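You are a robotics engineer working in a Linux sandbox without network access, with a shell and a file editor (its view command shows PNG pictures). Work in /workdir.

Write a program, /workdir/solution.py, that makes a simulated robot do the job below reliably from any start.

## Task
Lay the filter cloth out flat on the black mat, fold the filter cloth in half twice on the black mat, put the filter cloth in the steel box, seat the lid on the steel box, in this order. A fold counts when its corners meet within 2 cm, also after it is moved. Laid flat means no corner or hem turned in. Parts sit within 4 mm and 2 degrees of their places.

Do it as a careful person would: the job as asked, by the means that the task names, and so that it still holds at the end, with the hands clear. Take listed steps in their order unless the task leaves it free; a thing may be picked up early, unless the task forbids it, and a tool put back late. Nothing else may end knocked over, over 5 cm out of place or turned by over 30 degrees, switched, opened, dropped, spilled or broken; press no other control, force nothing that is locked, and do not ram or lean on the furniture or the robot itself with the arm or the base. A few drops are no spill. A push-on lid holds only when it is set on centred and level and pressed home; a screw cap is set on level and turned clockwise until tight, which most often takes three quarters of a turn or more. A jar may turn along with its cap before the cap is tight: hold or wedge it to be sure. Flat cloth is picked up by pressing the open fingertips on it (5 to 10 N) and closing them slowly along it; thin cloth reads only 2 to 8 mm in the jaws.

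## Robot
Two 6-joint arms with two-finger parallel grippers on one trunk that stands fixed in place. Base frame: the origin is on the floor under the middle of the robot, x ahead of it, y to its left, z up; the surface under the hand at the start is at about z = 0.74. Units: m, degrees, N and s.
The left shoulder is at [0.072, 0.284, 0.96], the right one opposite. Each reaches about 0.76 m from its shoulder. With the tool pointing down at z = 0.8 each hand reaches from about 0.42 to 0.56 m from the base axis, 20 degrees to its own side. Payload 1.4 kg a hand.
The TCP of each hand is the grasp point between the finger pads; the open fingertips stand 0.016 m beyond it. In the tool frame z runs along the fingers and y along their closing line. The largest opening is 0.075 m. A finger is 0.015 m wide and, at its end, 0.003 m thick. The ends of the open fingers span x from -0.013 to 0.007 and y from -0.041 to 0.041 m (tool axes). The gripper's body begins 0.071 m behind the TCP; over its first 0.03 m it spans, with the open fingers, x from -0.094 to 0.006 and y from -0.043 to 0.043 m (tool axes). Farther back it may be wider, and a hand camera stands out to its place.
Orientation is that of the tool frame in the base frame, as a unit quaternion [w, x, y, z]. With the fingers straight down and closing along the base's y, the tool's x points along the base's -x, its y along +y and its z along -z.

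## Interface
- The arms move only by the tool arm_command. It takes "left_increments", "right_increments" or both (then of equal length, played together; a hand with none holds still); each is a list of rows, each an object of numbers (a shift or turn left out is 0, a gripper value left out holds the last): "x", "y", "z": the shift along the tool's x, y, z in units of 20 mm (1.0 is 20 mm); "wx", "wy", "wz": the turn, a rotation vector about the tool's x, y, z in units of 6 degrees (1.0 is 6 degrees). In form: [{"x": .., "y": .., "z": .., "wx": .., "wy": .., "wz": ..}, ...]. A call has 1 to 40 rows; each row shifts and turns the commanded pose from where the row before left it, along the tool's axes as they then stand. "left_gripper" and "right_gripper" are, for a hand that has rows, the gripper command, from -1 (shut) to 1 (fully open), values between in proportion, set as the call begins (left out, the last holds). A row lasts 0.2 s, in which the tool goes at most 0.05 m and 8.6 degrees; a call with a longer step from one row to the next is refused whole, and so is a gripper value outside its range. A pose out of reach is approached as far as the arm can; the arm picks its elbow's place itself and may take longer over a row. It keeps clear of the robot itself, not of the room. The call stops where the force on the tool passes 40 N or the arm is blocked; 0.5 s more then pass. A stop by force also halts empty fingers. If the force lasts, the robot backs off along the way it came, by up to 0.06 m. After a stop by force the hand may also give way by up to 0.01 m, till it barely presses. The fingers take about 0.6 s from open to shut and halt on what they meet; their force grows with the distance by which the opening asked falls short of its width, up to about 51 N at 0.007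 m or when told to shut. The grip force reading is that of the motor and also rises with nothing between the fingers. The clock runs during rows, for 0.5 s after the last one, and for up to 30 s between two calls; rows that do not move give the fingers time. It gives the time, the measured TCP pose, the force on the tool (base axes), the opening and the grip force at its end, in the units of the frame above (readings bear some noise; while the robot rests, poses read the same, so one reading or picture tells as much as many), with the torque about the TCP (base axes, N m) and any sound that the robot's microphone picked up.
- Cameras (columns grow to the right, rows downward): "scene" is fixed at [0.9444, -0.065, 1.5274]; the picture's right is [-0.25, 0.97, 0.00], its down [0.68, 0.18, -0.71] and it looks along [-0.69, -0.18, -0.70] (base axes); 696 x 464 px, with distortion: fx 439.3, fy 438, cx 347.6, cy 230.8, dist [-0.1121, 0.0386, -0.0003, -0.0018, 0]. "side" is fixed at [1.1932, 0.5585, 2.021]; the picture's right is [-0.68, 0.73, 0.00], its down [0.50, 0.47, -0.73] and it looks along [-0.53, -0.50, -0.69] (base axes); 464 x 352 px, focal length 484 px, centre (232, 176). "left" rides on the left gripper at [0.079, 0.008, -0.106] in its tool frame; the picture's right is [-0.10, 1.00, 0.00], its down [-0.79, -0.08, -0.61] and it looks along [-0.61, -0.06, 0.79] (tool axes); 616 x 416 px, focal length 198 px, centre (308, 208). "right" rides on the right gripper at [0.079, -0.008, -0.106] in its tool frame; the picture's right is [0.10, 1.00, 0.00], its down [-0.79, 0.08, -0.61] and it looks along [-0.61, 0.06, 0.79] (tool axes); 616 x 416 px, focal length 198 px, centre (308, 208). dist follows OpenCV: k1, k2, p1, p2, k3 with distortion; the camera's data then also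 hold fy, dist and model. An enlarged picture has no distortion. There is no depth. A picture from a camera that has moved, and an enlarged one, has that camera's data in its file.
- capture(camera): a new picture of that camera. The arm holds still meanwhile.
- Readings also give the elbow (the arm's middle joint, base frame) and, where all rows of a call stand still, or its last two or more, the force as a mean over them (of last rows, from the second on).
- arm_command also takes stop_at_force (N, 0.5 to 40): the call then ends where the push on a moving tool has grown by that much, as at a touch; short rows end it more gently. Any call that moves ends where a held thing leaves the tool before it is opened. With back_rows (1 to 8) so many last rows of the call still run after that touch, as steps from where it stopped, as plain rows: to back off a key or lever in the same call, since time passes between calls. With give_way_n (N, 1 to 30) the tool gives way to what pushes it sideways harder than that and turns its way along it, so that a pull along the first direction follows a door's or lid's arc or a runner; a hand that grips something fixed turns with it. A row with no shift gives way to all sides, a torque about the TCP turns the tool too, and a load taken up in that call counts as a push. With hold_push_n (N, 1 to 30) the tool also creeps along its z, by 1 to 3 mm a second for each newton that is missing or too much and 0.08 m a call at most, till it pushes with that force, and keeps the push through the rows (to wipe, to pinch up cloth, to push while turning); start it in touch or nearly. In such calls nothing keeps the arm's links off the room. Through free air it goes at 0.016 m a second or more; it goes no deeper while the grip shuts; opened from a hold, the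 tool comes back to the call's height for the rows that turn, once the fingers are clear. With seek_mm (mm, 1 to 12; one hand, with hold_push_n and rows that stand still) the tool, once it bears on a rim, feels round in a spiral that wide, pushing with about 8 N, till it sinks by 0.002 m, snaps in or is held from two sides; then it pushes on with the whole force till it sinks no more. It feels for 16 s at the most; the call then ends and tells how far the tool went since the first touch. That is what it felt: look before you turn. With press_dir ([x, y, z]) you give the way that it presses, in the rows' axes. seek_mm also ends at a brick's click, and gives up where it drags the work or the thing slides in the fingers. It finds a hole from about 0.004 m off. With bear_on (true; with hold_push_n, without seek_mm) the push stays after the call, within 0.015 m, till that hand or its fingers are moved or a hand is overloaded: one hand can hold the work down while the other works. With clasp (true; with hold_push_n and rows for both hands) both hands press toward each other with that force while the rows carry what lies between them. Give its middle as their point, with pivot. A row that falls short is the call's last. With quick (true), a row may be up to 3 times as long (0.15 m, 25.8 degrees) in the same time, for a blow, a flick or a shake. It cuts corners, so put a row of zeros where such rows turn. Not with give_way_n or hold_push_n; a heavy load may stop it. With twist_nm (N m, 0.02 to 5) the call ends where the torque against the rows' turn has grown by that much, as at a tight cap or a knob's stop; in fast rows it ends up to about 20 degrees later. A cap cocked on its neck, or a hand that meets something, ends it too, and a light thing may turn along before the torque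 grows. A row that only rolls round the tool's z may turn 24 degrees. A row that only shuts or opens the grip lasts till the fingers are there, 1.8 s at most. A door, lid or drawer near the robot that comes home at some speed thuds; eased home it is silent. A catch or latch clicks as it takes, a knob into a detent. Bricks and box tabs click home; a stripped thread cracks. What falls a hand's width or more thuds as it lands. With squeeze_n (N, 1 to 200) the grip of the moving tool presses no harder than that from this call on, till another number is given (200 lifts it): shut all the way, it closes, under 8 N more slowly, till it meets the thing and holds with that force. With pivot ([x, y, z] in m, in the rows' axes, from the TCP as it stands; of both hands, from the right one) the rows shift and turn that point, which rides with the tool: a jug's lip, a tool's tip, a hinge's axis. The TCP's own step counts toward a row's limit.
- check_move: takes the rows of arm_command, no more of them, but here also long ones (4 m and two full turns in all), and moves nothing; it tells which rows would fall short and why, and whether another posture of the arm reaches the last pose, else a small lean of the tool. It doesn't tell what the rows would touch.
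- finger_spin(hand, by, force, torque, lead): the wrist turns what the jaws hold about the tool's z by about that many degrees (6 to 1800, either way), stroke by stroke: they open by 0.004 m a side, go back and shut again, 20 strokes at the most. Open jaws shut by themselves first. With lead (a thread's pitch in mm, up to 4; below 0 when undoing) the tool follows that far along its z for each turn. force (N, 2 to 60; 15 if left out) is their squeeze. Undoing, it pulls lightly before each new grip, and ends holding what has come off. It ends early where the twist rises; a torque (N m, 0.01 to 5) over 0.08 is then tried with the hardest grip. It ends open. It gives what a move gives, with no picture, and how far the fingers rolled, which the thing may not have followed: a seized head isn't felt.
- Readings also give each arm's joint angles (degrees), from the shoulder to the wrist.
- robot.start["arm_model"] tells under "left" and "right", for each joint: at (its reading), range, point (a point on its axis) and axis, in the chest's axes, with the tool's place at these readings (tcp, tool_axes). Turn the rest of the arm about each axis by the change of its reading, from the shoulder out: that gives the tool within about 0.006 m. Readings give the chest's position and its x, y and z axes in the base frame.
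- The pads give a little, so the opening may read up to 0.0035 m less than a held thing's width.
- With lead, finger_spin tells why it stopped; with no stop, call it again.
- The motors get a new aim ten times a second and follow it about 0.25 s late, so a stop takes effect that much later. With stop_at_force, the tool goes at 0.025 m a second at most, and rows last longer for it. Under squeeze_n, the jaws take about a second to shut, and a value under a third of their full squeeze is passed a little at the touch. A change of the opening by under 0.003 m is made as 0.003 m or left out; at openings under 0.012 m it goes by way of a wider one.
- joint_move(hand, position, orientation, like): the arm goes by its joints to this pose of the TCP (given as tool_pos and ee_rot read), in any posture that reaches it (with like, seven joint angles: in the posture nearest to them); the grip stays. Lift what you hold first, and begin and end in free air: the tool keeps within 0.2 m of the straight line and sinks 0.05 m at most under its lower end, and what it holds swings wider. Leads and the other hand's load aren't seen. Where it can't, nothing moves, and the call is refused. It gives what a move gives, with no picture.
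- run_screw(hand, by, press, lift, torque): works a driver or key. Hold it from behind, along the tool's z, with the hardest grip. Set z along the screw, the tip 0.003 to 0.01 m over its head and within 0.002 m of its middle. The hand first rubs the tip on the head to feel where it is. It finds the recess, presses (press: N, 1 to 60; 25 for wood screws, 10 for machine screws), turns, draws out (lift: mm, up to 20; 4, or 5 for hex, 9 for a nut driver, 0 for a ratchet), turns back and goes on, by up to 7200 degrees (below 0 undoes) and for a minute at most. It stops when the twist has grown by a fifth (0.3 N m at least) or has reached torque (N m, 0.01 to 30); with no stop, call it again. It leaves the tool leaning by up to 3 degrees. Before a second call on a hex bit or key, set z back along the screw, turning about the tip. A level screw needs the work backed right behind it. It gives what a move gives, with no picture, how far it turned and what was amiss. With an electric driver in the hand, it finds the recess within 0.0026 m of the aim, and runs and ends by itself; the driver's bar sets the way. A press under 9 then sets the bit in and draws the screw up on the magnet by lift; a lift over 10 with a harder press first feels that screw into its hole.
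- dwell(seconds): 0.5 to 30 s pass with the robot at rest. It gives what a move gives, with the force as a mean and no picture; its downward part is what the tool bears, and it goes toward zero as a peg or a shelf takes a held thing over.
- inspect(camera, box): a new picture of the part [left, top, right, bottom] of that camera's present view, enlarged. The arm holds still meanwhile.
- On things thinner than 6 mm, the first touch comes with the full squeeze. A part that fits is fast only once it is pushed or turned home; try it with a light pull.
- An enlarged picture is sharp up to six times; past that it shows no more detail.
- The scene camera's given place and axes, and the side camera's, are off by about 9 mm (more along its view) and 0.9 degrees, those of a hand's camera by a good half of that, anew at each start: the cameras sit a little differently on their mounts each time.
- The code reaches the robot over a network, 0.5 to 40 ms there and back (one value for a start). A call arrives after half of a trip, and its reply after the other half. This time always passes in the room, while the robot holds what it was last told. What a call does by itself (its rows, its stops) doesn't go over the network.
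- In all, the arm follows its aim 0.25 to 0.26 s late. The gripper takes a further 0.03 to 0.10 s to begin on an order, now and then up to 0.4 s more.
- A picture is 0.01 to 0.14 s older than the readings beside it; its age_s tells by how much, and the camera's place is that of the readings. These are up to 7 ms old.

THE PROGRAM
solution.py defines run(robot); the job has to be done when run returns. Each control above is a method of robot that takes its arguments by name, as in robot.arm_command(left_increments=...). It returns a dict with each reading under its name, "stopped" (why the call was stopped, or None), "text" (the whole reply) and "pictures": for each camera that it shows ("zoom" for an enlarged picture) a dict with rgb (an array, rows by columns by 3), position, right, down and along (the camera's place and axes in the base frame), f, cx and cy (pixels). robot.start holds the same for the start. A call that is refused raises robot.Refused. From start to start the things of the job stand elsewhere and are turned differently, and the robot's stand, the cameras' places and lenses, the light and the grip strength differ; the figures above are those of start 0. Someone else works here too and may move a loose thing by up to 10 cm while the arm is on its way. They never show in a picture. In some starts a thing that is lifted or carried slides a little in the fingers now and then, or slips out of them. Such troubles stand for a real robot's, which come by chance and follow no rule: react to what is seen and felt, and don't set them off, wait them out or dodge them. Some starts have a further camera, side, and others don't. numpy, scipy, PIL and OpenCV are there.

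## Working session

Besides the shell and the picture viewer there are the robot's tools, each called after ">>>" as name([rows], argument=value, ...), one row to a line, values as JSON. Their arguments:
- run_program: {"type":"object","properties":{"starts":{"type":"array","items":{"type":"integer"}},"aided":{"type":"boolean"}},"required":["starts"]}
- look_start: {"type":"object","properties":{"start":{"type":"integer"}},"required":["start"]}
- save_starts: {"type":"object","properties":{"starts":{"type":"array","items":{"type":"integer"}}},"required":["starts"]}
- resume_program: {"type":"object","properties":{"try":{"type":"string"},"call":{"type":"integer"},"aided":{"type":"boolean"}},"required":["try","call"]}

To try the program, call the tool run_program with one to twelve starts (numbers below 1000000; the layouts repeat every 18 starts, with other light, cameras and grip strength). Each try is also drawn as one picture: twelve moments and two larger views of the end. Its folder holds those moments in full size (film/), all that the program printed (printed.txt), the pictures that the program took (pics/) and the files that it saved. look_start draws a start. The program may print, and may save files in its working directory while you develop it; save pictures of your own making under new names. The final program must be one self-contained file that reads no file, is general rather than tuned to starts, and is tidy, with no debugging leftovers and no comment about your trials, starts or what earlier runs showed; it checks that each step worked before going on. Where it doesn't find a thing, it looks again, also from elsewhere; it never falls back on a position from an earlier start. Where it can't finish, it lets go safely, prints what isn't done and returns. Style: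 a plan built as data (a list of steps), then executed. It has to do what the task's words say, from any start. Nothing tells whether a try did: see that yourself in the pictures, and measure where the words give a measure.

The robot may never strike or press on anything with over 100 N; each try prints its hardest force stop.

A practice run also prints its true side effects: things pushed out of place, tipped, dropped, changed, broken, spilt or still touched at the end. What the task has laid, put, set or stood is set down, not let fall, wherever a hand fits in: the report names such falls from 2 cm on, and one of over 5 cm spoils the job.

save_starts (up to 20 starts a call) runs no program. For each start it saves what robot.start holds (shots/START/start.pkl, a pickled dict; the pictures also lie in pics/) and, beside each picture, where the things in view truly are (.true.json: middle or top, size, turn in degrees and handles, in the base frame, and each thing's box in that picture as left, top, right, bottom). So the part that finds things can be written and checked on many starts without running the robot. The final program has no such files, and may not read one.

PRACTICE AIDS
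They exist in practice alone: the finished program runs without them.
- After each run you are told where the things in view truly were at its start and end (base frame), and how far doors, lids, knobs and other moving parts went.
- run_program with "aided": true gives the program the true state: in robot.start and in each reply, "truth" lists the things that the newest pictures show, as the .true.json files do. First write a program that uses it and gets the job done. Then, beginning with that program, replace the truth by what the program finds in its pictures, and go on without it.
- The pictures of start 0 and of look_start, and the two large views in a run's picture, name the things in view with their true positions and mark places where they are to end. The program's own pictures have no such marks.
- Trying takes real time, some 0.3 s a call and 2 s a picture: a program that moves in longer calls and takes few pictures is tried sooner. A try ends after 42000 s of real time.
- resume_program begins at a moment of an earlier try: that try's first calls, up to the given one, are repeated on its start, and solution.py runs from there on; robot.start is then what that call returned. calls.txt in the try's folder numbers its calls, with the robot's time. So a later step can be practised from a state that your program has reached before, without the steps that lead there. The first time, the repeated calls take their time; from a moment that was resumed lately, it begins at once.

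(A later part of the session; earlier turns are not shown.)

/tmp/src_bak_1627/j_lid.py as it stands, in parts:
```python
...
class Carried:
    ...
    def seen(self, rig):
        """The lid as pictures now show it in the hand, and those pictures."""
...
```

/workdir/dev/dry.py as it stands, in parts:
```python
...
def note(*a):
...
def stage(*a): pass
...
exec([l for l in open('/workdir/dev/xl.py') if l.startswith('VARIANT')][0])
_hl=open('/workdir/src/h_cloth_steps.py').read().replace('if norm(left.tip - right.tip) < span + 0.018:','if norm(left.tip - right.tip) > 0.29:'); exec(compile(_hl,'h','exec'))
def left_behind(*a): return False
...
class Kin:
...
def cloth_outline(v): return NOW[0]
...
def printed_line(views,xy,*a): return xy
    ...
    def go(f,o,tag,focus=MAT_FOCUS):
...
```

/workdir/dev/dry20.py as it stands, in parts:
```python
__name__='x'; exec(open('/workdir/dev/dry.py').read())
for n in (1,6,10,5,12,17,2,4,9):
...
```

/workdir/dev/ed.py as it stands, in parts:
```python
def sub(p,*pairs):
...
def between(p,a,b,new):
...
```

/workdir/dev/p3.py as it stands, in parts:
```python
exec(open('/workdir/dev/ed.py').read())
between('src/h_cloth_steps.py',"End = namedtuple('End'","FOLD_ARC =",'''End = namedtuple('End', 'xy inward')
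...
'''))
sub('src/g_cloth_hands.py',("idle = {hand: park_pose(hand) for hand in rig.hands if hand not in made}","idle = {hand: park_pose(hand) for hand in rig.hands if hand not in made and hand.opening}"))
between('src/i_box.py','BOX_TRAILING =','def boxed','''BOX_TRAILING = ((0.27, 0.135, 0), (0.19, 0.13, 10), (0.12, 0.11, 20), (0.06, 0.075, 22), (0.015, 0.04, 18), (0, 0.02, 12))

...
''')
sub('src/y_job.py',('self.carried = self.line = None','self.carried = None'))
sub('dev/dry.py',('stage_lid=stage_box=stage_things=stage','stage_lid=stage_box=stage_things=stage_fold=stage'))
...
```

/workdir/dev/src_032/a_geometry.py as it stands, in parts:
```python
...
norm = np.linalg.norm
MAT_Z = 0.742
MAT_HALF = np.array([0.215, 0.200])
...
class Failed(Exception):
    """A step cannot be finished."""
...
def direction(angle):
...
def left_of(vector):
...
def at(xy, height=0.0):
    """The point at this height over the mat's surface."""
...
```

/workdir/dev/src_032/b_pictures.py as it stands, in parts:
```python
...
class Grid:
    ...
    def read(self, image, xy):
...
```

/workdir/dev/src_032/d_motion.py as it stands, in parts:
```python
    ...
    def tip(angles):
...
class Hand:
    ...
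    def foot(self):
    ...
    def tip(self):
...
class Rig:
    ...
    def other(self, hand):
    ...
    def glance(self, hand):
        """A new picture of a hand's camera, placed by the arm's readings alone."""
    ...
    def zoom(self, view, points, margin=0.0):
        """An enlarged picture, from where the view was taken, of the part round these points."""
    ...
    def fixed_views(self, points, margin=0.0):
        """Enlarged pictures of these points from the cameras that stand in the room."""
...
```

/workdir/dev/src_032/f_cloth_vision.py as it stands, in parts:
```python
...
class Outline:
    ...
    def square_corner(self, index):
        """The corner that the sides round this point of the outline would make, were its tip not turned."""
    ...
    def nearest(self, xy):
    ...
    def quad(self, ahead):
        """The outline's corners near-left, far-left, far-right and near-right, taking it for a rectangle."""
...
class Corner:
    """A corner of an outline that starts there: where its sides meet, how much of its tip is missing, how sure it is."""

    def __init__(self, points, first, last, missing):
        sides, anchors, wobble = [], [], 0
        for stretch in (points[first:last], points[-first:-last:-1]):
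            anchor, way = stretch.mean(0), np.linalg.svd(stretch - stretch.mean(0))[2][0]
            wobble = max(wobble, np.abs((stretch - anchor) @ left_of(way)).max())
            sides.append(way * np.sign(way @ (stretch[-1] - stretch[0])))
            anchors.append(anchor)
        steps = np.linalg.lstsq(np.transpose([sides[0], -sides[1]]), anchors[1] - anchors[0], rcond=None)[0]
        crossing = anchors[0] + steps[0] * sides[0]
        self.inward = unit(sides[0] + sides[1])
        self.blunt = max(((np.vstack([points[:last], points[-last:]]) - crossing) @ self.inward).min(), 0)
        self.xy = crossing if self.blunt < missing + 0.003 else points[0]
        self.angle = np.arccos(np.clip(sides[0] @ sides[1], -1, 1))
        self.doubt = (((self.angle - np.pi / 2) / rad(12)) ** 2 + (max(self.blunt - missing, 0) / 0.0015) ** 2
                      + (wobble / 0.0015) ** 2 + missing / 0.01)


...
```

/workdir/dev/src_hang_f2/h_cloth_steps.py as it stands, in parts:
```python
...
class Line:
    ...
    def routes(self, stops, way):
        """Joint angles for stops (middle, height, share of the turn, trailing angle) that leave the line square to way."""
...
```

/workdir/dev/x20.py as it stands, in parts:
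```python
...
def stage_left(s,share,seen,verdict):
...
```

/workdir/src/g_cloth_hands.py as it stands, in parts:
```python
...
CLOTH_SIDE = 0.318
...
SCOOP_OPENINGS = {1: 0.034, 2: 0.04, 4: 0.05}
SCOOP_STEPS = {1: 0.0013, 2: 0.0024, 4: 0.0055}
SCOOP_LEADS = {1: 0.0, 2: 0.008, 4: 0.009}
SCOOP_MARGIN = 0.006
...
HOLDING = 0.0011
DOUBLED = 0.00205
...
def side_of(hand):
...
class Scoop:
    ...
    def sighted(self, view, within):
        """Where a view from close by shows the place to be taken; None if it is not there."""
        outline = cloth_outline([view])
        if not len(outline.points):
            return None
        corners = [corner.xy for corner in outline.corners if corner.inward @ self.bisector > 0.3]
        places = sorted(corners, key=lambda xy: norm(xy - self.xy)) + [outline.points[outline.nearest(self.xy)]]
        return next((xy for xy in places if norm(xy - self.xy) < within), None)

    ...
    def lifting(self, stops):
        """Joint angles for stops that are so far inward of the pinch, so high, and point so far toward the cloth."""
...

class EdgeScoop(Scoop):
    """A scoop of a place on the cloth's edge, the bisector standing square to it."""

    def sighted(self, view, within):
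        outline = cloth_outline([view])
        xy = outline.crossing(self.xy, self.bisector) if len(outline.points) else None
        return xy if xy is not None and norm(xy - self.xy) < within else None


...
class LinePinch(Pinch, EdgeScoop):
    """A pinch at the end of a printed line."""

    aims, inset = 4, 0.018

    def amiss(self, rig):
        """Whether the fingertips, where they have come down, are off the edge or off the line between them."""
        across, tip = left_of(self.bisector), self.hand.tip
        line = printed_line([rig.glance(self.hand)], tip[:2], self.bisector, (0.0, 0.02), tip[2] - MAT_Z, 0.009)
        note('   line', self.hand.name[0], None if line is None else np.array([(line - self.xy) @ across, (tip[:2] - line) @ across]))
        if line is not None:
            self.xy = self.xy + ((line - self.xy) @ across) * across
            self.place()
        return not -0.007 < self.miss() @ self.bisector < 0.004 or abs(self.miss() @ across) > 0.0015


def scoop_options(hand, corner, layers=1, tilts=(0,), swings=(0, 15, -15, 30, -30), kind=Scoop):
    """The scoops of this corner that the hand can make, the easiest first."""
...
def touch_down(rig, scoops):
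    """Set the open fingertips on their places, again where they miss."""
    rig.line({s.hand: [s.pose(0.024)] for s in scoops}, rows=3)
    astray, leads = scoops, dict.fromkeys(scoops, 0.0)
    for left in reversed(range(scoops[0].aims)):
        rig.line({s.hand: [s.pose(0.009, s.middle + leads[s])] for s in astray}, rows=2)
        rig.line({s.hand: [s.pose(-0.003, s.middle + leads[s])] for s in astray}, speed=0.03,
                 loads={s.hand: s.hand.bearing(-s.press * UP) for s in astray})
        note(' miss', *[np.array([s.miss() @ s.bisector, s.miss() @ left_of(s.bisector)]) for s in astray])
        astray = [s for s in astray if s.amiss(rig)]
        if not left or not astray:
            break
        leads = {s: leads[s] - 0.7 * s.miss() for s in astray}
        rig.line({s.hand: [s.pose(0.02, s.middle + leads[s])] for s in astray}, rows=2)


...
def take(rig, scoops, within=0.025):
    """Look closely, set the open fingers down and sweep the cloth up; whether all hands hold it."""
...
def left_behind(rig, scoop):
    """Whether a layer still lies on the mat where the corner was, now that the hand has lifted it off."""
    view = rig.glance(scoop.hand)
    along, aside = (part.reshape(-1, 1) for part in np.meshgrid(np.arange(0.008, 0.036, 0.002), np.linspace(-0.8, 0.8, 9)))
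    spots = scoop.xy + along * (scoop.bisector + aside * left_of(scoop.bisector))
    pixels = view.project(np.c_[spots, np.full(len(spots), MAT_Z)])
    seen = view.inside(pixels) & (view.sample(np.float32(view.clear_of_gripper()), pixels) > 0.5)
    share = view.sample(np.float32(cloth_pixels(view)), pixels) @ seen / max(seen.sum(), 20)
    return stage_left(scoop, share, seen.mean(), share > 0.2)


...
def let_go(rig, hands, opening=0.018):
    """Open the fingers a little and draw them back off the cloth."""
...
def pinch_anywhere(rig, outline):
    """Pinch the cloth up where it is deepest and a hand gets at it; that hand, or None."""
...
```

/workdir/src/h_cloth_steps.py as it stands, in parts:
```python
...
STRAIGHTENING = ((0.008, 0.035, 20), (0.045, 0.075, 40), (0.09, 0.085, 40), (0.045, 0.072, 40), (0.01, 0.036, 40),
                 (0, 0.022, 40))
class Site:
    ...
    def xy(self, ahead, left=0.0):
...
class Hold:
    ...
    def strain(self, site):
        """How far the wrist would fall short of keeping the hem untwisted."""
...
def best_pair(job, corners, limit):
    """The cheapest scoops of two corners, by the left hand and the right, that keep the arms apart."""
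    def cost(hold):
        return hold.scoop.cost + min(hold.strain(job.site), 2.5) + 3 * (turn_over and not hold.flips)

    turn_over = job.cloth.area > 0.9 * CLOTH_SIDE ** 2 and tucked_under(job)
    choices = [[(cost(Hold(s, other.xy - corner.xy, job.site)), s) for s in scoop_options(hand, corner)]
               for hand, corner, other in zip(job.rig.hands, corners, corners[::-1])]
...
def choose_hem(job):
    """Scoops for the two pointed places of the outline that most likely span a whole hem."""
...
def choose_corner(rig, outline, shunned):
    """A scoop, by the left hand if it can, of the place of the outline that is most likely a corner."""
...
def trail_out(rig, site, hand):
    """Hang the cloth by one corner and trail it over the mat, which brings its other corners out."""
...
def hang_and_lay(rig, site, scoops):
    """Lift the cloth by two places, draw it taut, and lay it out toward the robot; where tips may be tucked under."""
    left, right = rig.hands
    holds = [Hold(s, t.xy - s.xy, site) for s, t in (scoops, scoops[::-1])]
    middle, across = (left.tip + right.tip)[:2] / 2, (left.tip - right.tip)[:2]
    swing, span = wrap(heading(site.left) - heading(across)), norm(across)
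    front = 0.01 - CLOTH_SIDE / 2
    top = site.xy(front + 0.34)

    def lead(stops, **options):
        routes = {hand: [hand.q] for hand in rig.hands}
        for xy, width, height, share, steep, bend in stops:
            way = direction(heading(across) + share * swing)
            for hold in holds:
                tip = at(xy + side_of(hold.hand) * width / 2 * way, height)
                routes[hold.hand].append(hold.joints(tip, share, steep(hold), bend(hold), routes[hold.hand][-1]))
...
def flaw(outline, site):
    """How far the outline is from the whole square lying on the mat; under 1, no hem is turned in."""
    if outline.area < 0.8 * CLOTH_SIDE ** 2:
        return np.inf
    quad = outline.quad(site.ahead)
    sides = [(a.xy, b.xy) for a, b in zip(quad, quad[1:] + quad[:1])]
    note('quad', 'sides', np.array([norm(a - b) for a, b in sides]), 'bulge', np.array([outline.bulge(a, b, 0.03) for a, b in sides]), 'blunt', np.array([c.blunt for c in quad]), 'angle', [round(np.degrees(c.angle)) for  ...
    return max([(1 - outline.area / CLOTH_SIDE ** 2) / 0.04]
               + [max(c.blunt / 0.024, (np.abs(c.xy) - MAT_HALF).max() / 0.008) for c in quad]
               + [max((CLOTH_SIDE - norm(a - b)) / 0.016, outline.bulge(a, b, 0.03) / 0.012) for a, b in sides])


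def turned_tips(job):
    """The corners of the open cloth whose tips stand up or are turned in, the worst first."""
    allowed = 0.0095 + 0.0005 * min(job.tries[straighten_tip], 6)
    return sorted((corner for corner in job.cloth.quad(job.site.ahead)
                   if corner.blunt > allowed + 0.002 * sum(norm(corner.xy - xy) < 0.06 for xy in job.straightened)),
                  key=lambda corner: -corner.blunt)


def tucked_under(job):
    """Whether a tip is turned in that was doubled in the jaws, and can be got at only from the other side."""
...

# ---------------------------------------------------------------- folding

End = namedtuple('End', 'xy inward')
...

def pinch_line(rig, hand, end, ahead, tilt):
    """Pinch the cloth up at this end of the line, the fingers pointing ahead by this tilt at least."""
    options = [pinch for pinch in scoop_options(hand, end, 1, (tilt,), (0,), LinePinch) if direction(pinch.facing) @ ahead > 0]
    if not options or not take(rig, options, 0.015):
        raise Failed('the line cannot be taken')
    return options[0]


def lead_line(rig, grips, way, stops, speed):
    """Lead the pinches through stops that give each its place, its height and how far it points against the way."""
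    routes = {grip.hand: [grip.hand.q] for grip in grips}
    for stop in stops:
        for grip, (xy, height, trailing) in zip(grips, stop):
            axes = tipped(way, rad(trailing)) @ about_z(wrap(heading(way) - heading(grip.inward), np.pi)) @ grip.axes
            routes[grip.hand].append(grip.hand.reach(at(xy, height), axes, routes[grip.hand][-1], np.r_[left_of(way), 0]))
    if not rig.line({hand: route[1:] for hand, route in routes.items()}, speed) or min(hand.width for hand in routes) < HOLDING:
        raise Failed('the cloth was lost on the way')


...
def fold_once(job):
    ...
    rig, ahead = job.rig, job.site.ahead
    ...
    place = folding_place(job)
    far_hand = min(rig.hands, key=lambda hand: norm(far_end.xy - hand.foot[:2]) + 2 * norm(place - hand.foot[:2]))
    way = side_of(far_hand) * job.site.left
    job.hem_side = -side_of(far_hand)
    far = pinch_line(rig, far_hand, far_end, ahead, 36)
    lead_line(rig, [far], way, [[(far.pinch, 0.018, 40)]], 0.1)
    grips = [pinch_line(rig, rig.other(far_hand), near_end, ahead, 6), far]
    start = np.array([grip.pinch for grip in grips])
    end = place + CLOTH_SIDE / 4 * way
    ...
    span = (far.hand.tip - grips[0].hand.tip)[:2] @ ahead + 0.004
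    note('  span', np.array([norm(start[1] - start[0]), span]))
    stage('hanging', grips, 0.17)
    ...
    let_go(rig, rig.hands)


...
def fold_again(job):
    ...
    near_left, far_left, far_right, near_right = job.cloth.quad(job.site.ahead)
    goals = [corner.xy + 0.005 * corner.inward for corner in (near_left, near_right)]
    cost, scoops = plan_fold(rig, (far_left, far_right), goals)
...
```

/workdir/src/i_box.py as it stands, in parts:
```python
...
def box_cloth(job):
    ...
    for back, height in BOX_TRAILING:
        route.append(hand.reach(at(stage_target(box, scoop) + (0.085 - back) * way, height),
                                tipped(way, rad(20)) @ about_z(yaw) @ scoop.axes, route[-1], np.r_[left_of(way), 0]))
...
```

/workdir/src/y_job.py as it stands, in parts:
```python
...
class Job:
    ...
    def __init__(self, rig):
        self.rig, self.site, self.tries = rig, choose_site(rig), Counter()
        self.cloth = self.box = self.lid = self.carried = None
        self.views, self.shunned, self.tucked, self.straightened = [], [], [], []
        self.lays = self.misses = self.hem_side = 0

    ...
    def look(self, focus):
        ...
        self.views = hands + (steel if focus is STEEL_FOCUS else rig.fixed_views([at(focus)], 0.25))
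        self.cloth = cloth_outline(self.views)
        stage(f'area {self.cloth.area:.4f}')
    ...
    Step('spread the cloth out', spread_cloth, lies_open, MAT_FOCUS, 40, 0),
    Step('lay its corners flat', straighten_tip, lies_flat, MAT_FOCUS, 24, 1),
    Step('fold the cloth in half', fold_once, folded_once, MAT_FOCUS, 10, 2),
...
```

```bash
cd /workdir; cp -r src dev/src_033; cat dev/ed.py; cat > /tmp/e1.py <<'E'
exec(open('/workdir/dev/ed.py').read())
sub('src/g_cloth_hands.py',
("SCOOP_STEPS = {1: 0.0013, 2: 0.0024, 4: 0.0055}","SCOOP_STEPS = {1: 0.0013, 2: 0.0024, 4: 0.005}"),
("SCOOP_LEADS = {1: 0.0, 2: 0.008, 4: 0.009}","SCOOP_LEADS = {1: 0.0, 2: 0.008, 4: 0.012}"),
("corners = [corner.xy for corner in outline.corners if corner.inward @ self.bisector > 0.3]",
 "corners = [corner.xy + max(corner.missing - 0.008, 0) * corner.inward\n                   for corner in outline.corners if corner.inward @ self.bisector > 0.3]"),
("""    \"\"\"A pinch at the end of a printed line.\"\"\"

    aims, inset = 4, 0.018
""","""    \"\"\"A pinch at the end of a printed line, or a little aside of it.\"\"\"

    aims, inset, aside = 4, 0.018, np.zeros(2)
"""),
("""        across, tip = left_of(self.bisector), self.hand.tip
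        line = printed_line([rig.glance(self.hand)], tip[:2], self.bisector, (0.0, 0.02), tip[2] - MAT_Z, 0.009)
        note('   line', self.hand.name[0], None if line is None else np.array([(line - self.xy) @ across, (tip[:2] - line) @ across]))
        if line is not None:
            self.xy = self.xy + ((line - self.xy) @ across) * across
""","""        across, tip = left_of(self.bisector), self.hand.tip
        line = printed_line([rig.glance(self.hand)], tip[:2] - self.aside / 2, self.bisector, (0.0, 0.02), tip[2] - MAT_Z, 0.009)
        note('   line', self.hand.name[0], None if line is None else np.array([(line + self.aside - self.xy) @ across, (tip[:2] - line - self.aside) @ across]))
        if line is not None:
            self.xy = self.xy + ((line + self.aside - self.xy) @ across) * across
"""),
("for s in astray}, speed=0.03,\n                 loads","for s in astray}, speed=0.02,\n                 loads"),
("return stage_left(scoop, share, seen.mean(), share > 0.2)","stage_left(scoop, share, seen.mean())\n    return share > 0.04"),
)
sub('src/f_cloth_vision.py',
("""        self.xy = crossing if self.blunt < missing + 0.003 else points[0]
""","""        self.xy, self.missing = (crossing, self.blunt) if self.blunt < missing + 0.003 else (points[0], 0.0)
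"""))
sub('src/h_cloth_steps.py',
("""        return hold.scoop.cost + min(hold.strain(job.site), 2.5) + 3 * (turn_over and not hold.flips)

    turn_over = job.cloth.area > 0.9 * CLOTH_SIDE ** 2 and tucked_under(job)
""","""        return hold.scoop.cost + min(hold.strain(job.site), 2.5) + 2 * (nearly_open and not hold.flips)

    nearly_open = job.cloth.area > 0.7 * CLOTH_SIDE ** 2
"""),
("    front = 0.01 - CLOTH_SIDE / 2\n    top = site.xy(front + 0.34)","    front = max(0.01 - CLOTH_SIDE / 2, 0.033 - MAT_HALF[0] - site.middle @ site.ahead)\n    top = site.xy(front + 0.34)"),
("max(c.blunt / 0.024, (np.abs(c.xy) - MAT_HALF).max() / 0.008)","max(c.blunt / 0.036, (np.abs(c.xy) - MAT_HALF).max() / 0.015)"),
("""    note('  span', np""","""    note('  span', np"""),
)
between('src/h_cloth_steps.py','def turned_tips(job):','# ---------------------------------------------------------------- folding','''def missing_tip(job, corner):
    """How much of the corner's tip enlarged pictures show to be missing."""
    rig, spot = job.rig, [at(corner.xy + 0.025 * corner.inward)]
    views = [rig.zoom(view, spot, 0.065) for view in job.views[:2]] + rig.fixed_views(spot, 0.065)
    return stage_tip(job, corner, views)


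def turned_tips(job):
    """The corners of the open cloth whose tips stand up or are turned in, the near ones first."""
    if job.tips is None:
        allowed = 0.0055 + 0.0007 * job.tries[flatten_tips]
        job.tips = sorted((corner for corner in job.cloth.quad(job.site.ahead) if missing_tip(job, corner) > allowed),
                          key=lambda corner: corner.xy @ job.site.ahead)
    return job.tips


def lies_open(job):
    return flaw(job.cloth, job.site) < min(0.8 + 0.05 * job.tries[spread_cloth], 1.3)


def lies_flat(job):
    return lies_open(job) and not turned_tips(job)


def lay_by(job, scoops):
    """Take the cloth by these two places and lay it out; whether it could be taken."""
    rig = job.rig
    if not take(rig, scoops, 0.035):
        return False
    job.tucked, job.limp_side = hang_and_lay(rig, job.site, scoops), 0
    job.shunned = [(hand.tip[:2], 1.0) for hand in rig.hands]
    let_go(rig, rig.hands)
    return True


def spread_cloth(job):
    """One round of spreading: lay the cloth out by a hem or, where none shows, trail it out by a corner."""
    rig, site, outline = job.rig, job.site, job.cloth
    if not len(outline.points):
        raise Failed('the cloth is not in view')
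    heap = outline.area < 0.035 and np.ptp(outline.points, axis=0).max() < 0.27 or outline.middle[1] > 0.2
    stuck = job.lays >= 3 and outline.area < 0.9 * CLOTH_SIDE ** 2
    scoops = not heap and not stuck and choose_hem(job) or choose_corner(rig, outline, job.shunned)
    if not scoops or job.misses >= 3:
        hand, job.shunned, job.lays, job.misses = pinch_anywhere(rig, outline), [], 0, 0
        return hand and trail_out(rig, site, hand)
    if len(scoops) == 2 and lay_by(job, scoops):
        job.lays, job.misses = job.lays + 1, 0
    elif len(scoops) == 1 and take(rig, scoops, 0.035):
        trail_out(rig, site, scoops[0].hand)
        job.shunned, job.lays, job.misses = [], 0, 0
    else:
        job.shunned, job.misses = job.shunned + [(scoop.xy, 3.0) for scoop in scoops], job.misses + 1


def straighten_tip(job, corner):
    """Scoop up a tip that is turned up and in, let the cloth's weight bend it back, and lay it down again."""
    rig, site = job.rig, job.site
    options = [scoop for hand in rig.hands for scoop in scoop_options(hand, corner)]
    scoop = min(options, key=lambda scoop: scoop.cost, default=None)
    job.limp_side = np.sign((corner.xy - job.cloth.middle) @ site.left)
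    if not scoop or not take(rig, [scoop], 0.025):
        job.tucked.append(corner.xy)
        raise Failed('the tip cannot be taken')
    if scoop.hand.width > DOUBLED:
        job.tucked.append(corner.xy)
    rig.line({scoop.hand: scoop.lifting(STRAIGHTENING)}, speed=0.12)
    stage('mended', [scoop])
    let_go(rig, [scoop.hand])


def flatten_tips(job):
    """Straighten a near tip; one that is far or tucked under is got at by turning the cloth over."""
    for corner in turned_tips(job):
        near = (corner.xy - job.cloth.middle) @ job.site.ahead < 0
        if near and all(norm(corner.xy - xy) > 0.06 for xy in job.tucked):
            return straighten_tip(job, corner)
    scoops = best_pair(job, job.cloth.quad(job.site.ahead)[1:3], np.inf)[1] or choose_hem(job)
    if not scoops or not lay_by(job, scoops):
        raise Failed('the cloth cannot be turned over')


''')
sub('src/h_cloth_steps.py',
('''def pinch_line(rig, hand, end, ahead, tilt):
    """Pinch the cloth up at this end of the line, the fingers pointing ahead by this tilt at least."""
    options = [pinch for pinch in scoop_options(hand, end, 1, (tilt,), (0,), LinePinch) if direction(pinch.facing) @ ahead > 0]
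    if not options or not take(rig, options, 0.015):
        raise Failed('the line cannot be taken')
    return options[0]
''','''def line_pinch(hand, end, ahead, tilt, aside):
    """A pinch so far aside of this end of the line, the fingers pointing ahead by this tilt at least; or None."""
    for pinch in scoop_options(hand, End(end.xy + aside, end.inward), 1, (tilt,), (0,), LinePinch):
        if direction(pinch.facing) @ ahead > 0:
            pinch.aside = aside
            return pinch
    return None
'''),
('''def lead_line(rig, grips, way, stops, speed):
    """Lead the pinches through stops that give each its place, its height and how far it points against the way."""
''','''def lead_line(rig, grips, way, stops, speed):
    """Lead the pinches through stops that give each its place, its height and how far it points against the way."""
    stops = [list(stop) for stop in stops]
'''),
('''    if not rig.line({hand: route[1:] for hand, route in routes.items()}, speed) or min(hand.width for hand in routes) < HOLDING:
        raise Failed('the cloth was lost on the way')
''','''    went = rig.line({hand: route[1:] for hand, route in routes.items()}, speed)
    if not went and len(stops) > 1 or min(hand.width for hand in routes) < HOLDING:
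        raise Failed('the cloth was lost on the way')
'''),
('''    far_hand = min(rig.hands, key=lambda hand: norm(far_end.xy - hand.foot[:2]) + 2 * norm(place - hand.foot[:2]))
    way = side_of(far_hand) * job.site.left
    job.hem_side = -side_of(far_hand)
    far = pinch_line(rig, far_hand, far_end, ahead, 36)
    lead_line(rig, [far], way, [[(far.pinch, 0.018, 40)]], 0.1)
    grips = [pinch_line(rig, rig.other(far_hand), near_end, ahead, 6), far]
''','''    plans = []
    for hand in rig.hands:
        way = side_of(hand) * job.site.left
        grips = [line_pinch(rig.other(hand), near_end, ahead, 6, -0.005 * way), line_pinch(hand, far_end, ahead, 36, 0.001 * way)]
        cost = norm(far_end.xy - hand.foot[:2]) + 2 * norm(place - hand.foot[:2]) + (side_of(hand) == job.limp_side)
        plans += [(cost, way, grips)] if all(grips) else []
    if not plans:
        raise Failed('the line is out of reach')
    _, way, grips = min(plans, key=lambda plan: plan[0])
    far, job.hem_side = grips[1], -side_of(grips[1].hand)
    note('  limp', job.limp_side, 'hem', job.hem_side, 'plans', len(plans))
    if not take(rig, [far], 0.015):
        raise Failed('the line cannot be taken')
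    lead_line(rig, [far], way, [[(far.pinch, 0.02, 40)]], 0.1)
    if not take(rig, grips[:1], 0.015):
        raise Failed('the line cannot be taken')
'''),
("goals = [corner.xy + 0.005 * corner.inward","goals = [corner.xy + 0.002 * corner.inward"),
)
sub('src/i_box.py',("(0.085 - back)","(0.076 - back)"))
sub('src/y_job.py',
("self.cloth = self.box = self.lid = self.carried = None","self.cloth = self.tips = self.box = self.lid = self.carried = None"),
("self.views, self.shunned, self.tucked, self.straightened = [], [], [], []","self.views, self.shunned, self.tucked = [], [], []"),
("self.lays = self.misses = self.hem_side = 0","self.lays = self.misses = self.hem_side = self.limp_side = 0"),
("self.cloth = cloth_outline(self.views)","self.cloth, self.tips = cloth_outline(self.views), None"),
("straighten_tip, lies_flat","flatten_tips, lies_flat"))
E
python3 /tmp/e1.py; cat dev/dry.py; grep -n "VARIANT" dev/harness.py dev/xl.py | head
```

```text
def sub(p,*pairs):
    p='/workdir/'+p; s=open(p).read()
    for a,b in pairs:
        assert s.count(a)==1,(p,a,s.count(a)); s=s.replace(a,b)
    open(p,'w').write(s)
def between(p,a,b,new):
    p='/workdir/'+p; s=open(p).read(); i=s.index(a); j=s.index(b,i+1) if b else len(s)
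    open(p,'w').write(s[:i]+new+s[j:])
# dry.py layout.. : kinematic dry run of the cloth steps with scripted outlines
exec(open('/workdir/dev/load.py').read())
VERB='-v' in sys.argv
def note(*a):
    if VERB or a[0] in('fold plan','box plan','knob tilt','folded'): print('   ',*a)
def stage(*a): pass
stage_lid=stage_box=stage_things=stage_fold=stage_scoop=stage_variant=stage
exec([l for l in open('/workdir/dev/xl.py') if l.startswith('VARIANT')][0])
_hl=open('/workdir/src/h_cloth_steps.py').read().replace('if norm(left.tip - right.tip) < span + 0.018:','if norm(left.tip - right.tip) > 0.29:'); exec(compile(_hl,'h','exec'))
def left_behind(*a): return False
def stage_target(b,s): return b.middle
class Kin:
    Refused=RuntimeError
    def __init__(s,start):
        s.start=start; s.t=0; s.least=.008; s.q={h:rad(np.array(start[h+'_joint angles'])[[0,1,3,4,5,6]]-[0,0,0,0,90,0])*JOINT_SIGNS[h] for h in HANDS}; s.c={h:q.copy() for h,q in s.q.items()}; s.w=dict.fromkeys(HANDS,.075); s.rig=None; s.worst={}
    def reply(s):
        r=dict(stopped=None,text='',time_s=s.t)
        for h in HANDS:
            r[h+'_joint angles']=np.insert(np.degrees(s.q[h]*JOINT_SIGNS[h])+[0,0,0,0,90,0],2,0); r[h+'_grip_width']=s.w[h]; r[h+'_wrist_force']=np.zeros(3)
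        return r
    def arm_command(s,**k):
        n=len(k.get('left_increments') or k['right_increments']); assert 0<n<=40; s.t+=.2*n+.5
        import inspect; who='/'.join([f.function for f in inspect.stack(0) if f.function not in('arm_command','command','play','line','<module>')][:2])
        for i in range(n):
            for h in HANDS:
                if h+'_increments' in k:
                    row=k[h+'_increments'][i]; tcp,A=chain(s.c[h])[3:]; d=.02*np.array([row[a] for a in 'xyz']); w=rad(6)*np.array([row[a] for a in('wx','wy','wz')]); assert norm(d)<=.05 and norm(w)<=rad(8.6)
                    s.c[h]=solve_chain(tcp+A@d,A@turn(w)); st=stiction(s.q[h]); s.q[h]=np.clip(s.q[h],s.c[h]-st,s.c[h]+st)
            if min(x.pose(s.q[x.name])[0][2] for x in s.rig.hands)<MAT_Z-.004: continue
            B=[x.balls(s.q[x.name]) for x in s.rig.hands]
            for key,v in [('arms',gap_between(*B))]+[('crowd'+x.name[0],-x.crowding(s.q[x.name]).max()) for x in s.rig.hands]+[(nm,min(t.gaps(b).min() for b in B)) for nm,t in s.rig.obstacles.items()]: s.worst[key]=min(s.worst.get(key,(9,'')),(v,who+(f' {[int(s.rig.obstacles[key].gaps(b).argmin()) for b in B]}' if key in s.rig.obstacles else f' {s.rig.hands[key[-1]=="r"].crowding(s.q[HANDS[key[-1]=="r"]]).argmax()}' if key[0]=='c' else '')+f' {np.degrees(s.q[HANDS[key!="crowdl"]]).round()}'))
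        for h in HANDS:
            if h+'_gripper' in k: s.w[h]=max((k[h+'_gripper']+1)/2*.075,s.least)
        return s.reply()
    def dwell(s,seconds): s.t+=seconds; return s.reply()
    def report(s,tag): print(f'  {tag} t={s.t:.0f}',{k:(round(float(v)*1e3),w) for k,(v,w) in s.worst.items() if v<(-.004 if k[0]=='c' else .03 if k=='arms' else .012)}); s.worst={}
def poly(P):
    m=np.zeros(TABLE_GRID.xy.shape[:2],np.uint8); cv2.fillPoly(m,[np.int32(TABLE_GRID.cell(np.array(P))[:,::-1]*16)],1,shift=4); return Outline(m)
NOW=[None]
def cloth_outline(v): return NOW[0]
Rig.look=Rig.zoom=Rig.glance=lambda s,*a:None
def printed_line(views,xy,*a): return xy
Rig.fixed_views=lambda s,*a:[]
def make(n):
    st=pickle.load(open(f'/workdir/shots/{n}/start.pkl','rb')); T={t['name']:t for t in json.load(open(f'/workdir/shots/{n}/pics/000_scene.true.json'))['things']}; m=T['black mat']
    sv=Survey(st,np.array(m['top'][:2]),rad(m['yaw']+90)); r=Kin(st); rig=r.rig=Rig(r,sv)
    sq=lambda t,*a:Square((np.array(t['centre'])-m['top'])@about_z(rad(m['yaw']+90)),rad(t['yaw']-m['yaw']),*a)
    rig.obstacles.update(box=sq(T['steel box'],.103,.048),lid=sq(T['steel lid'],.105,.008),knob=sq(T['steel lid'],.014,.035))
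    return r,rig
def rect(site,a,b,c,d): return poly([site.xy(a,c),site.xy(b,c),site.xy(b,d),site.xy(a,d)])
Rig.close_views=lambda s,*a:[]
def fit_lid(v,l): return l
def fit_box(v,b): return b
def hide(v,l): return v
def rim_shows(*a): return False
Rig.look=Rig.zoom=Rig.glance=lambda s,*a:None
def _look(s,focus):
    s.rig.travel({hand: watch_pose(hand, focus) for hand in s.rig.hands}); s.cloth=NOW[0]; s.track([])
Job.look=_look
if __name__=='__main__':
  for n in [int(a) for a in sys.argv[1:] if a[0]!='-']:
    r,rig=make(n); job=Job(rig); site=job.site; h=.159; print(n,site.middle); t0=time.time(); job.box,job.lid=rig.obstacles['box'],rig.obstacles['lid']
    def go(f,o,tag,focus=MAT_FOCUS):
        if o is not None: job.cloth=NOW[0]=o
        try: f(job)
        except Failed as e: print('  FAILED',e)
        free_hands(job); job.look(focus); r.report(tag)
    job.look(MAT_FOCUS); r.report('start')
    if not lid_aside(job):
        r.least=.031; go(park_lid,None,'park'); job.lid=parking_place(job); job.look(MAT_FOCUS); r.least=.008; print('  aside',lid_aside(job))
    if '-s' in sys.argv:
      go(spread_cloth,poly([(-.07,.26),(-.2,.37),(-.08,.45),(.02,.36)]),'trail')
      job.misses=3; go(spread_cloth,poly(job.box.middle+np.array([(-.07,.07),(-.07,-.07),(.07,-.07),(.07,.07)])),'anywhere')
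      for tag,o in (('tri',poly([(-.13,.28),(-.13,-.15),(.09,.07)])),('sq',rect(site,-h,h,-h,h))): go(spread_cloth,o,tag)
    if '-m' in sys.argv:
      for a,b in ((-1,1),(1,1),(1,-1),(-1,-1)):
        r.least=.0019; P=[site.xy(h*x,h*y) for x,y in ((-1,1),(1,1),(1,-1),(-1,-1))]; k=((-1,1),(1,1),(1,-1),(-1,-1)).index((a,b)); P=P[k:]+P[:k]
        go(straighten_tip,poly([P[0]+.02*unit(P[1]-P[0])]+P[1:]+[P[0]+.02*unit(P[3]-P[0])]),f'mend{k}'); r.least=.008
    go(fold_once,rect(site,-h,h,-h,h),'fold1'); c=folding_place(job)-[CLOTH_SIDE/2,0]
    go(fold_again,poly(c+np.array([(0,-.081),(.324,-.081),(.324,.081),(0,.081)])),'fold2')
    go(box_cloth,poly(c+np.array([(0,-.081),(.16,-.081),(.16,.081),(0,.081)])),'box',STEEL_FOCUS)
    if '-l' in sys.argv:
      r.least=.031; go(seat_lid,None,'lid',STEEL_FOCUS); job.lid=Square(job.box.middle,job.box.yaw,LID_HALF,LID_ON_BOX); job.look(STEEL_FOCUS); print('  seated',seated(job)); r.report('check'); go(seat_lid,None,'relid',STEEL_FOCUS)
    print('  cpu',round(time.time()-t0))
dev/xl.py:8:VARIANT=dict(wide=.03,long=.035,fill=.8,swing=0)
```

```bash
cd /workdir; cat > /tmp/e2.py <<'E'
exec(open('/workdir/dev/ed.py').read())
sub('src/h_cloth_steps.py',("    stops = [list(stop) for stop in stops]\n",""),
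("for scoop in scoop_options(hand, corner)]\n    scoop = min","for scoop in scoop_options(hand, corner, kind=TipScoop)]\n    scoop = min"))
sub('src/g_cloth_hands.py',
("corners = [corner.xy + max(corner.missing - 0.008, 0) * corner.inward\n                   for corner in outline.corners if corner.inward @ self.bisector > 0.3]","corners = [corner.handle for corner in outline.corners if corner.inward @ self.bisector > 0.3]"),
('''class EdgeScoop(Scoop):''','''class TipScoop(Scoop):
    """A scoop of a square corner whose tip is turned in."""

    def sighted(self, view, within):
        outline = cloth_outline([view])
        corner = outline.square_corner(outline.nearest(self.xy)) if len(outline.points) > 200 else None
        if corner and corner.doubt < 20 and norm(corner.handle - self.xy) < within:
            return corner.handle
        return super().sighted(view, within)


class EdgeScoop(Scoop):'''))
sub('src/f_cloth_vision.py',
("""        self.xy, self.missing = (crossing, self.blunt) if self.blunt < missing + 0.003 else (points[0], 0.0)
""","""        self.xy = crossing if self.blunt < missing + 0.003 else points[0]
        self.handle = self.xy + max((points[0] - self.xy) @ self.inward - 0.012, 0) * self.inward
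"""),
("""how much of its tip is missing, how sure it is.""","""how much of its tip is missing, how sure it is."""))
s=open('/workdir/dev/dry.py').read()
s=s.replace("go(straighten_tip,","go(lambda job:straighten_tip(job,job.cloth.quad(site.ahead)[k]),")
s=s.replace("    go(fold_once,rect","    job.limp_side=1 if '-L' in sys.argv else -1 if '-R' in sys.argv else 0\n    go(fold_once,rect").replace("a[0] in('fold plan',","a[0] in('  limp','fold plan',")
open('/workdir/dev/dry.py','w').write(s)
E
python3 /tmp/e2.py; (python3 dev/dry.py 1 2 4 5 9 16 -L > /tmp/L.txt 2>&1 &  python3 dev/dry.py 1 2 4 5 9 16 -R > /tmp/R.txt 2>&1; wait); paste -d'\n' /tmp/L.txt /tmp/R.txt | grep -v "start\|cpu" | cut -c1-260
```

```text
1 [0.034 0.025]
1 [0.034 0.025]
      limp 1 hem 1 plans 1
      limp -1 hem 1 plans 1
  fold1 t=72 {}
  fold1 t=72 {}
    fold plan 2.2755555555557625 [-0.127  0.15 ] [-0.127 -0.01 ]
    fold plan 2.2755555555557625 [-0.127  0.15 ] [-0.127 -0.01 ]
  fold2 t=102 {}
  fold2 t=102 {}
  box t=133 {}
  box t=133 {}
2 [-0.046  0.025]
2 [-0.046  0.025]
      limp 1 hem 1 plans 1
      limp -1 hem 1 plans 1
  fold1 t=72 {}
  fold1 t=72 {}
    fold plan 3.208888888889028 [-0.207  0.15 ] [-0.207 -0.01 ]
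    fold plan 3.208888888889028 [-0.207  0.15 ] [-0.207 -0.01 ]
  fold2 t=102 {}
  fold2 t=102 {}
  box t=133 {}
  box t=133 {}
4 [-0.046  0.025]
4 [-0.046  0.025]
      limp 1 hem 1 plans 1
      limp -1 hem 1 plans 1
  fold1 t=72 {}
  fold1 t=72 {}
    fold plan 3.208888888889054 [-0.207  0.15 ] [-0.207 -0.01 ]
    fold plan 3.208888888889054 [-0.207  0.15 ] [-0.207 -0.01 ]
  fold2 t=102 {}
  fold2 t=102 {}
  box t=133 {}
  box t=133 {}
5 [-0.016  0.025]
5 [-0.016  0.025]
      limp 1 hem 1 plans 2
      limp -1 hem -1 plans 2
  fold1 t=68 {}
  fold1 t=73 {}
    fold plan 2.2755555555557625 [-0.177  0.1  ] [-0.177 -0.06 ]
    fold plan 2.2755555555557625 [-0.177  0.1  ] [-0.177 -0.06 ]
  fold2 t=98 {}
  fold2 t=102 {}
  box t=128 {}
  box t=134 {}
9 [-0.046  0.025]
9 [-0.046  0.025]
      limp 1 hem -1 plans 1
      limp -1 hem -1 plans 1
  fold1 t=72 {}
  fold1 t=72 {}
    fold plan 3.2410142352015194 [-0.207  0.096] [-0.207 -0.064]
    fold plan 3.2410142352015194 [-0.207  0.096] [-0.207 -0.064]
  fold2 t=104 {'box': (10, 'fold_again/go [21, 18] [ 24.  29. 128. -23.  48.  71.]')}
  fold2 t=104 {'box': (10, 'fold_again/go [21, 18] [ 24.  29. 128. -23.  48.  71.]')}
  box t=139 {}
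  box t=139 {}
16 [-0.046  0.025]
16 [-0.046  0.025]
      limp 1 hem 1 plans 1
      limp -1 hem 1 plans 1
  fold1 t=72 {}
  fold1 t=72 {}
    fold plan 3.208888888889035 [-0.207  0.15 ] [-0.207 -0.01 ]
    fold plan 3.208888888889035 [-0.207  0.15 ] [-0.207 -0.01 ]
  fold2 t=102 {}
  fold2 t=102 {}
  box t=133 {}
  box t=133 {}
```

```bash
cd /workdir && wc -l src/* dev/x20.py dev/xs.py dev/xc.py && ls runs | tail -15 && cat dev/x20.py
```

```text
   146 src/a_geometry.py
   173 src/b_pictures.py
   167 src/c_survey.py
   374 src/d_motion.py
    53 src/e_setup.py
   161 src/f_cloth_vision.py
   167 src/f_steel_vision.py
   312 src/g_cloth_hands.py
   399 src/h_cloth_steps.py
    43 src/i_box.py
   199 src/j_lid.py
   100 src/y_job.py
    11 src/z_run.py
    28 dev/x20.py
    27 dev/xs.py
    21 dev/xc.py
  2381 total
030_start9
031_start10
032_start12
033_start19
033_start20
033_start22
033_start23
033_start25
033_start27
033_start28
033_start30
033_start31
033_start32
033_start33
033_start35
VIRTUAL=[False]
def stage_variant(s,tried):
    if s.layers==4 and not tried: vary(s,step=(.004,.0055,.007),opening=(.048,.056),lead=(.006,.012))
def stage_left(s,share,seen,verdict):
    n=SPY[0].n; C=corners_now(); t=s.hand.tip-[0,0,MAT_Z]; k=np.argsort(norm(C-t,axis=1))[:s.layers]
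    missed=bool((C[k][:,2]<.025).any()); note('   LEFT',f'pic{n} share {share:.2f} seen {seen:.2f} missed {missed} tool',(C[k]-t)@s.hand.pose()[1],'z',C[k][:,2])
    return missed
def stage_target(box,s): return s.xy+.111*s.bisector if VIRTUAL[0] else box.middle
def box_trial(job):
    VIRTUAL[0]=job.rig.time<290; box_cloth(job)
    if VIRTUAL[0]: raise Failed('virtual')
plain_look=Job.look
def zoom_look(job,focus):
    plain_look(job,focus); rig=job.rig
    if job.tries[fold_once] and job.cloth.area>.012 and job.cloth.area<.058 and job.lays==0:
        Q=job.cloth.quad(job.site.ahead); ks=((0,1) if job.hem_side>0 else (3,2))[:1+(job.cloth.area>.04)]
        for k in ks:
            n=SPY[0].n+1; [rig.zoom(v,[at(Q[k].xy+.02*Q[k].inward)],.055) for v in job.views[:2]]; rig.fixed_views([at(Q[k].xy+.02*Q[k].inward)],.055); note('   zooms',n,Q[k].xy)
Job.look=zoom_look
def fold_first(job):
    job.lays=0; fold_once(job)
def experiment(spy,rig,resumed):
    global TIME_LIMIT,fold_once
    TIME_LIMIT=420; n=layout(spy); RNG[0]=np.random.default_rng(2000+n); learn_arms(rig)
    first=fold_once
    def fold_once(job): job.lays=0; first(job)
    plan=[s._replace(act={first:fold_once,box_cloth:box_trial}.get(s.act,s.act)) for s in PLAN]
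    note('LEFT UNDONE',[s.name for s in execute(Job(rig),plan)])
```

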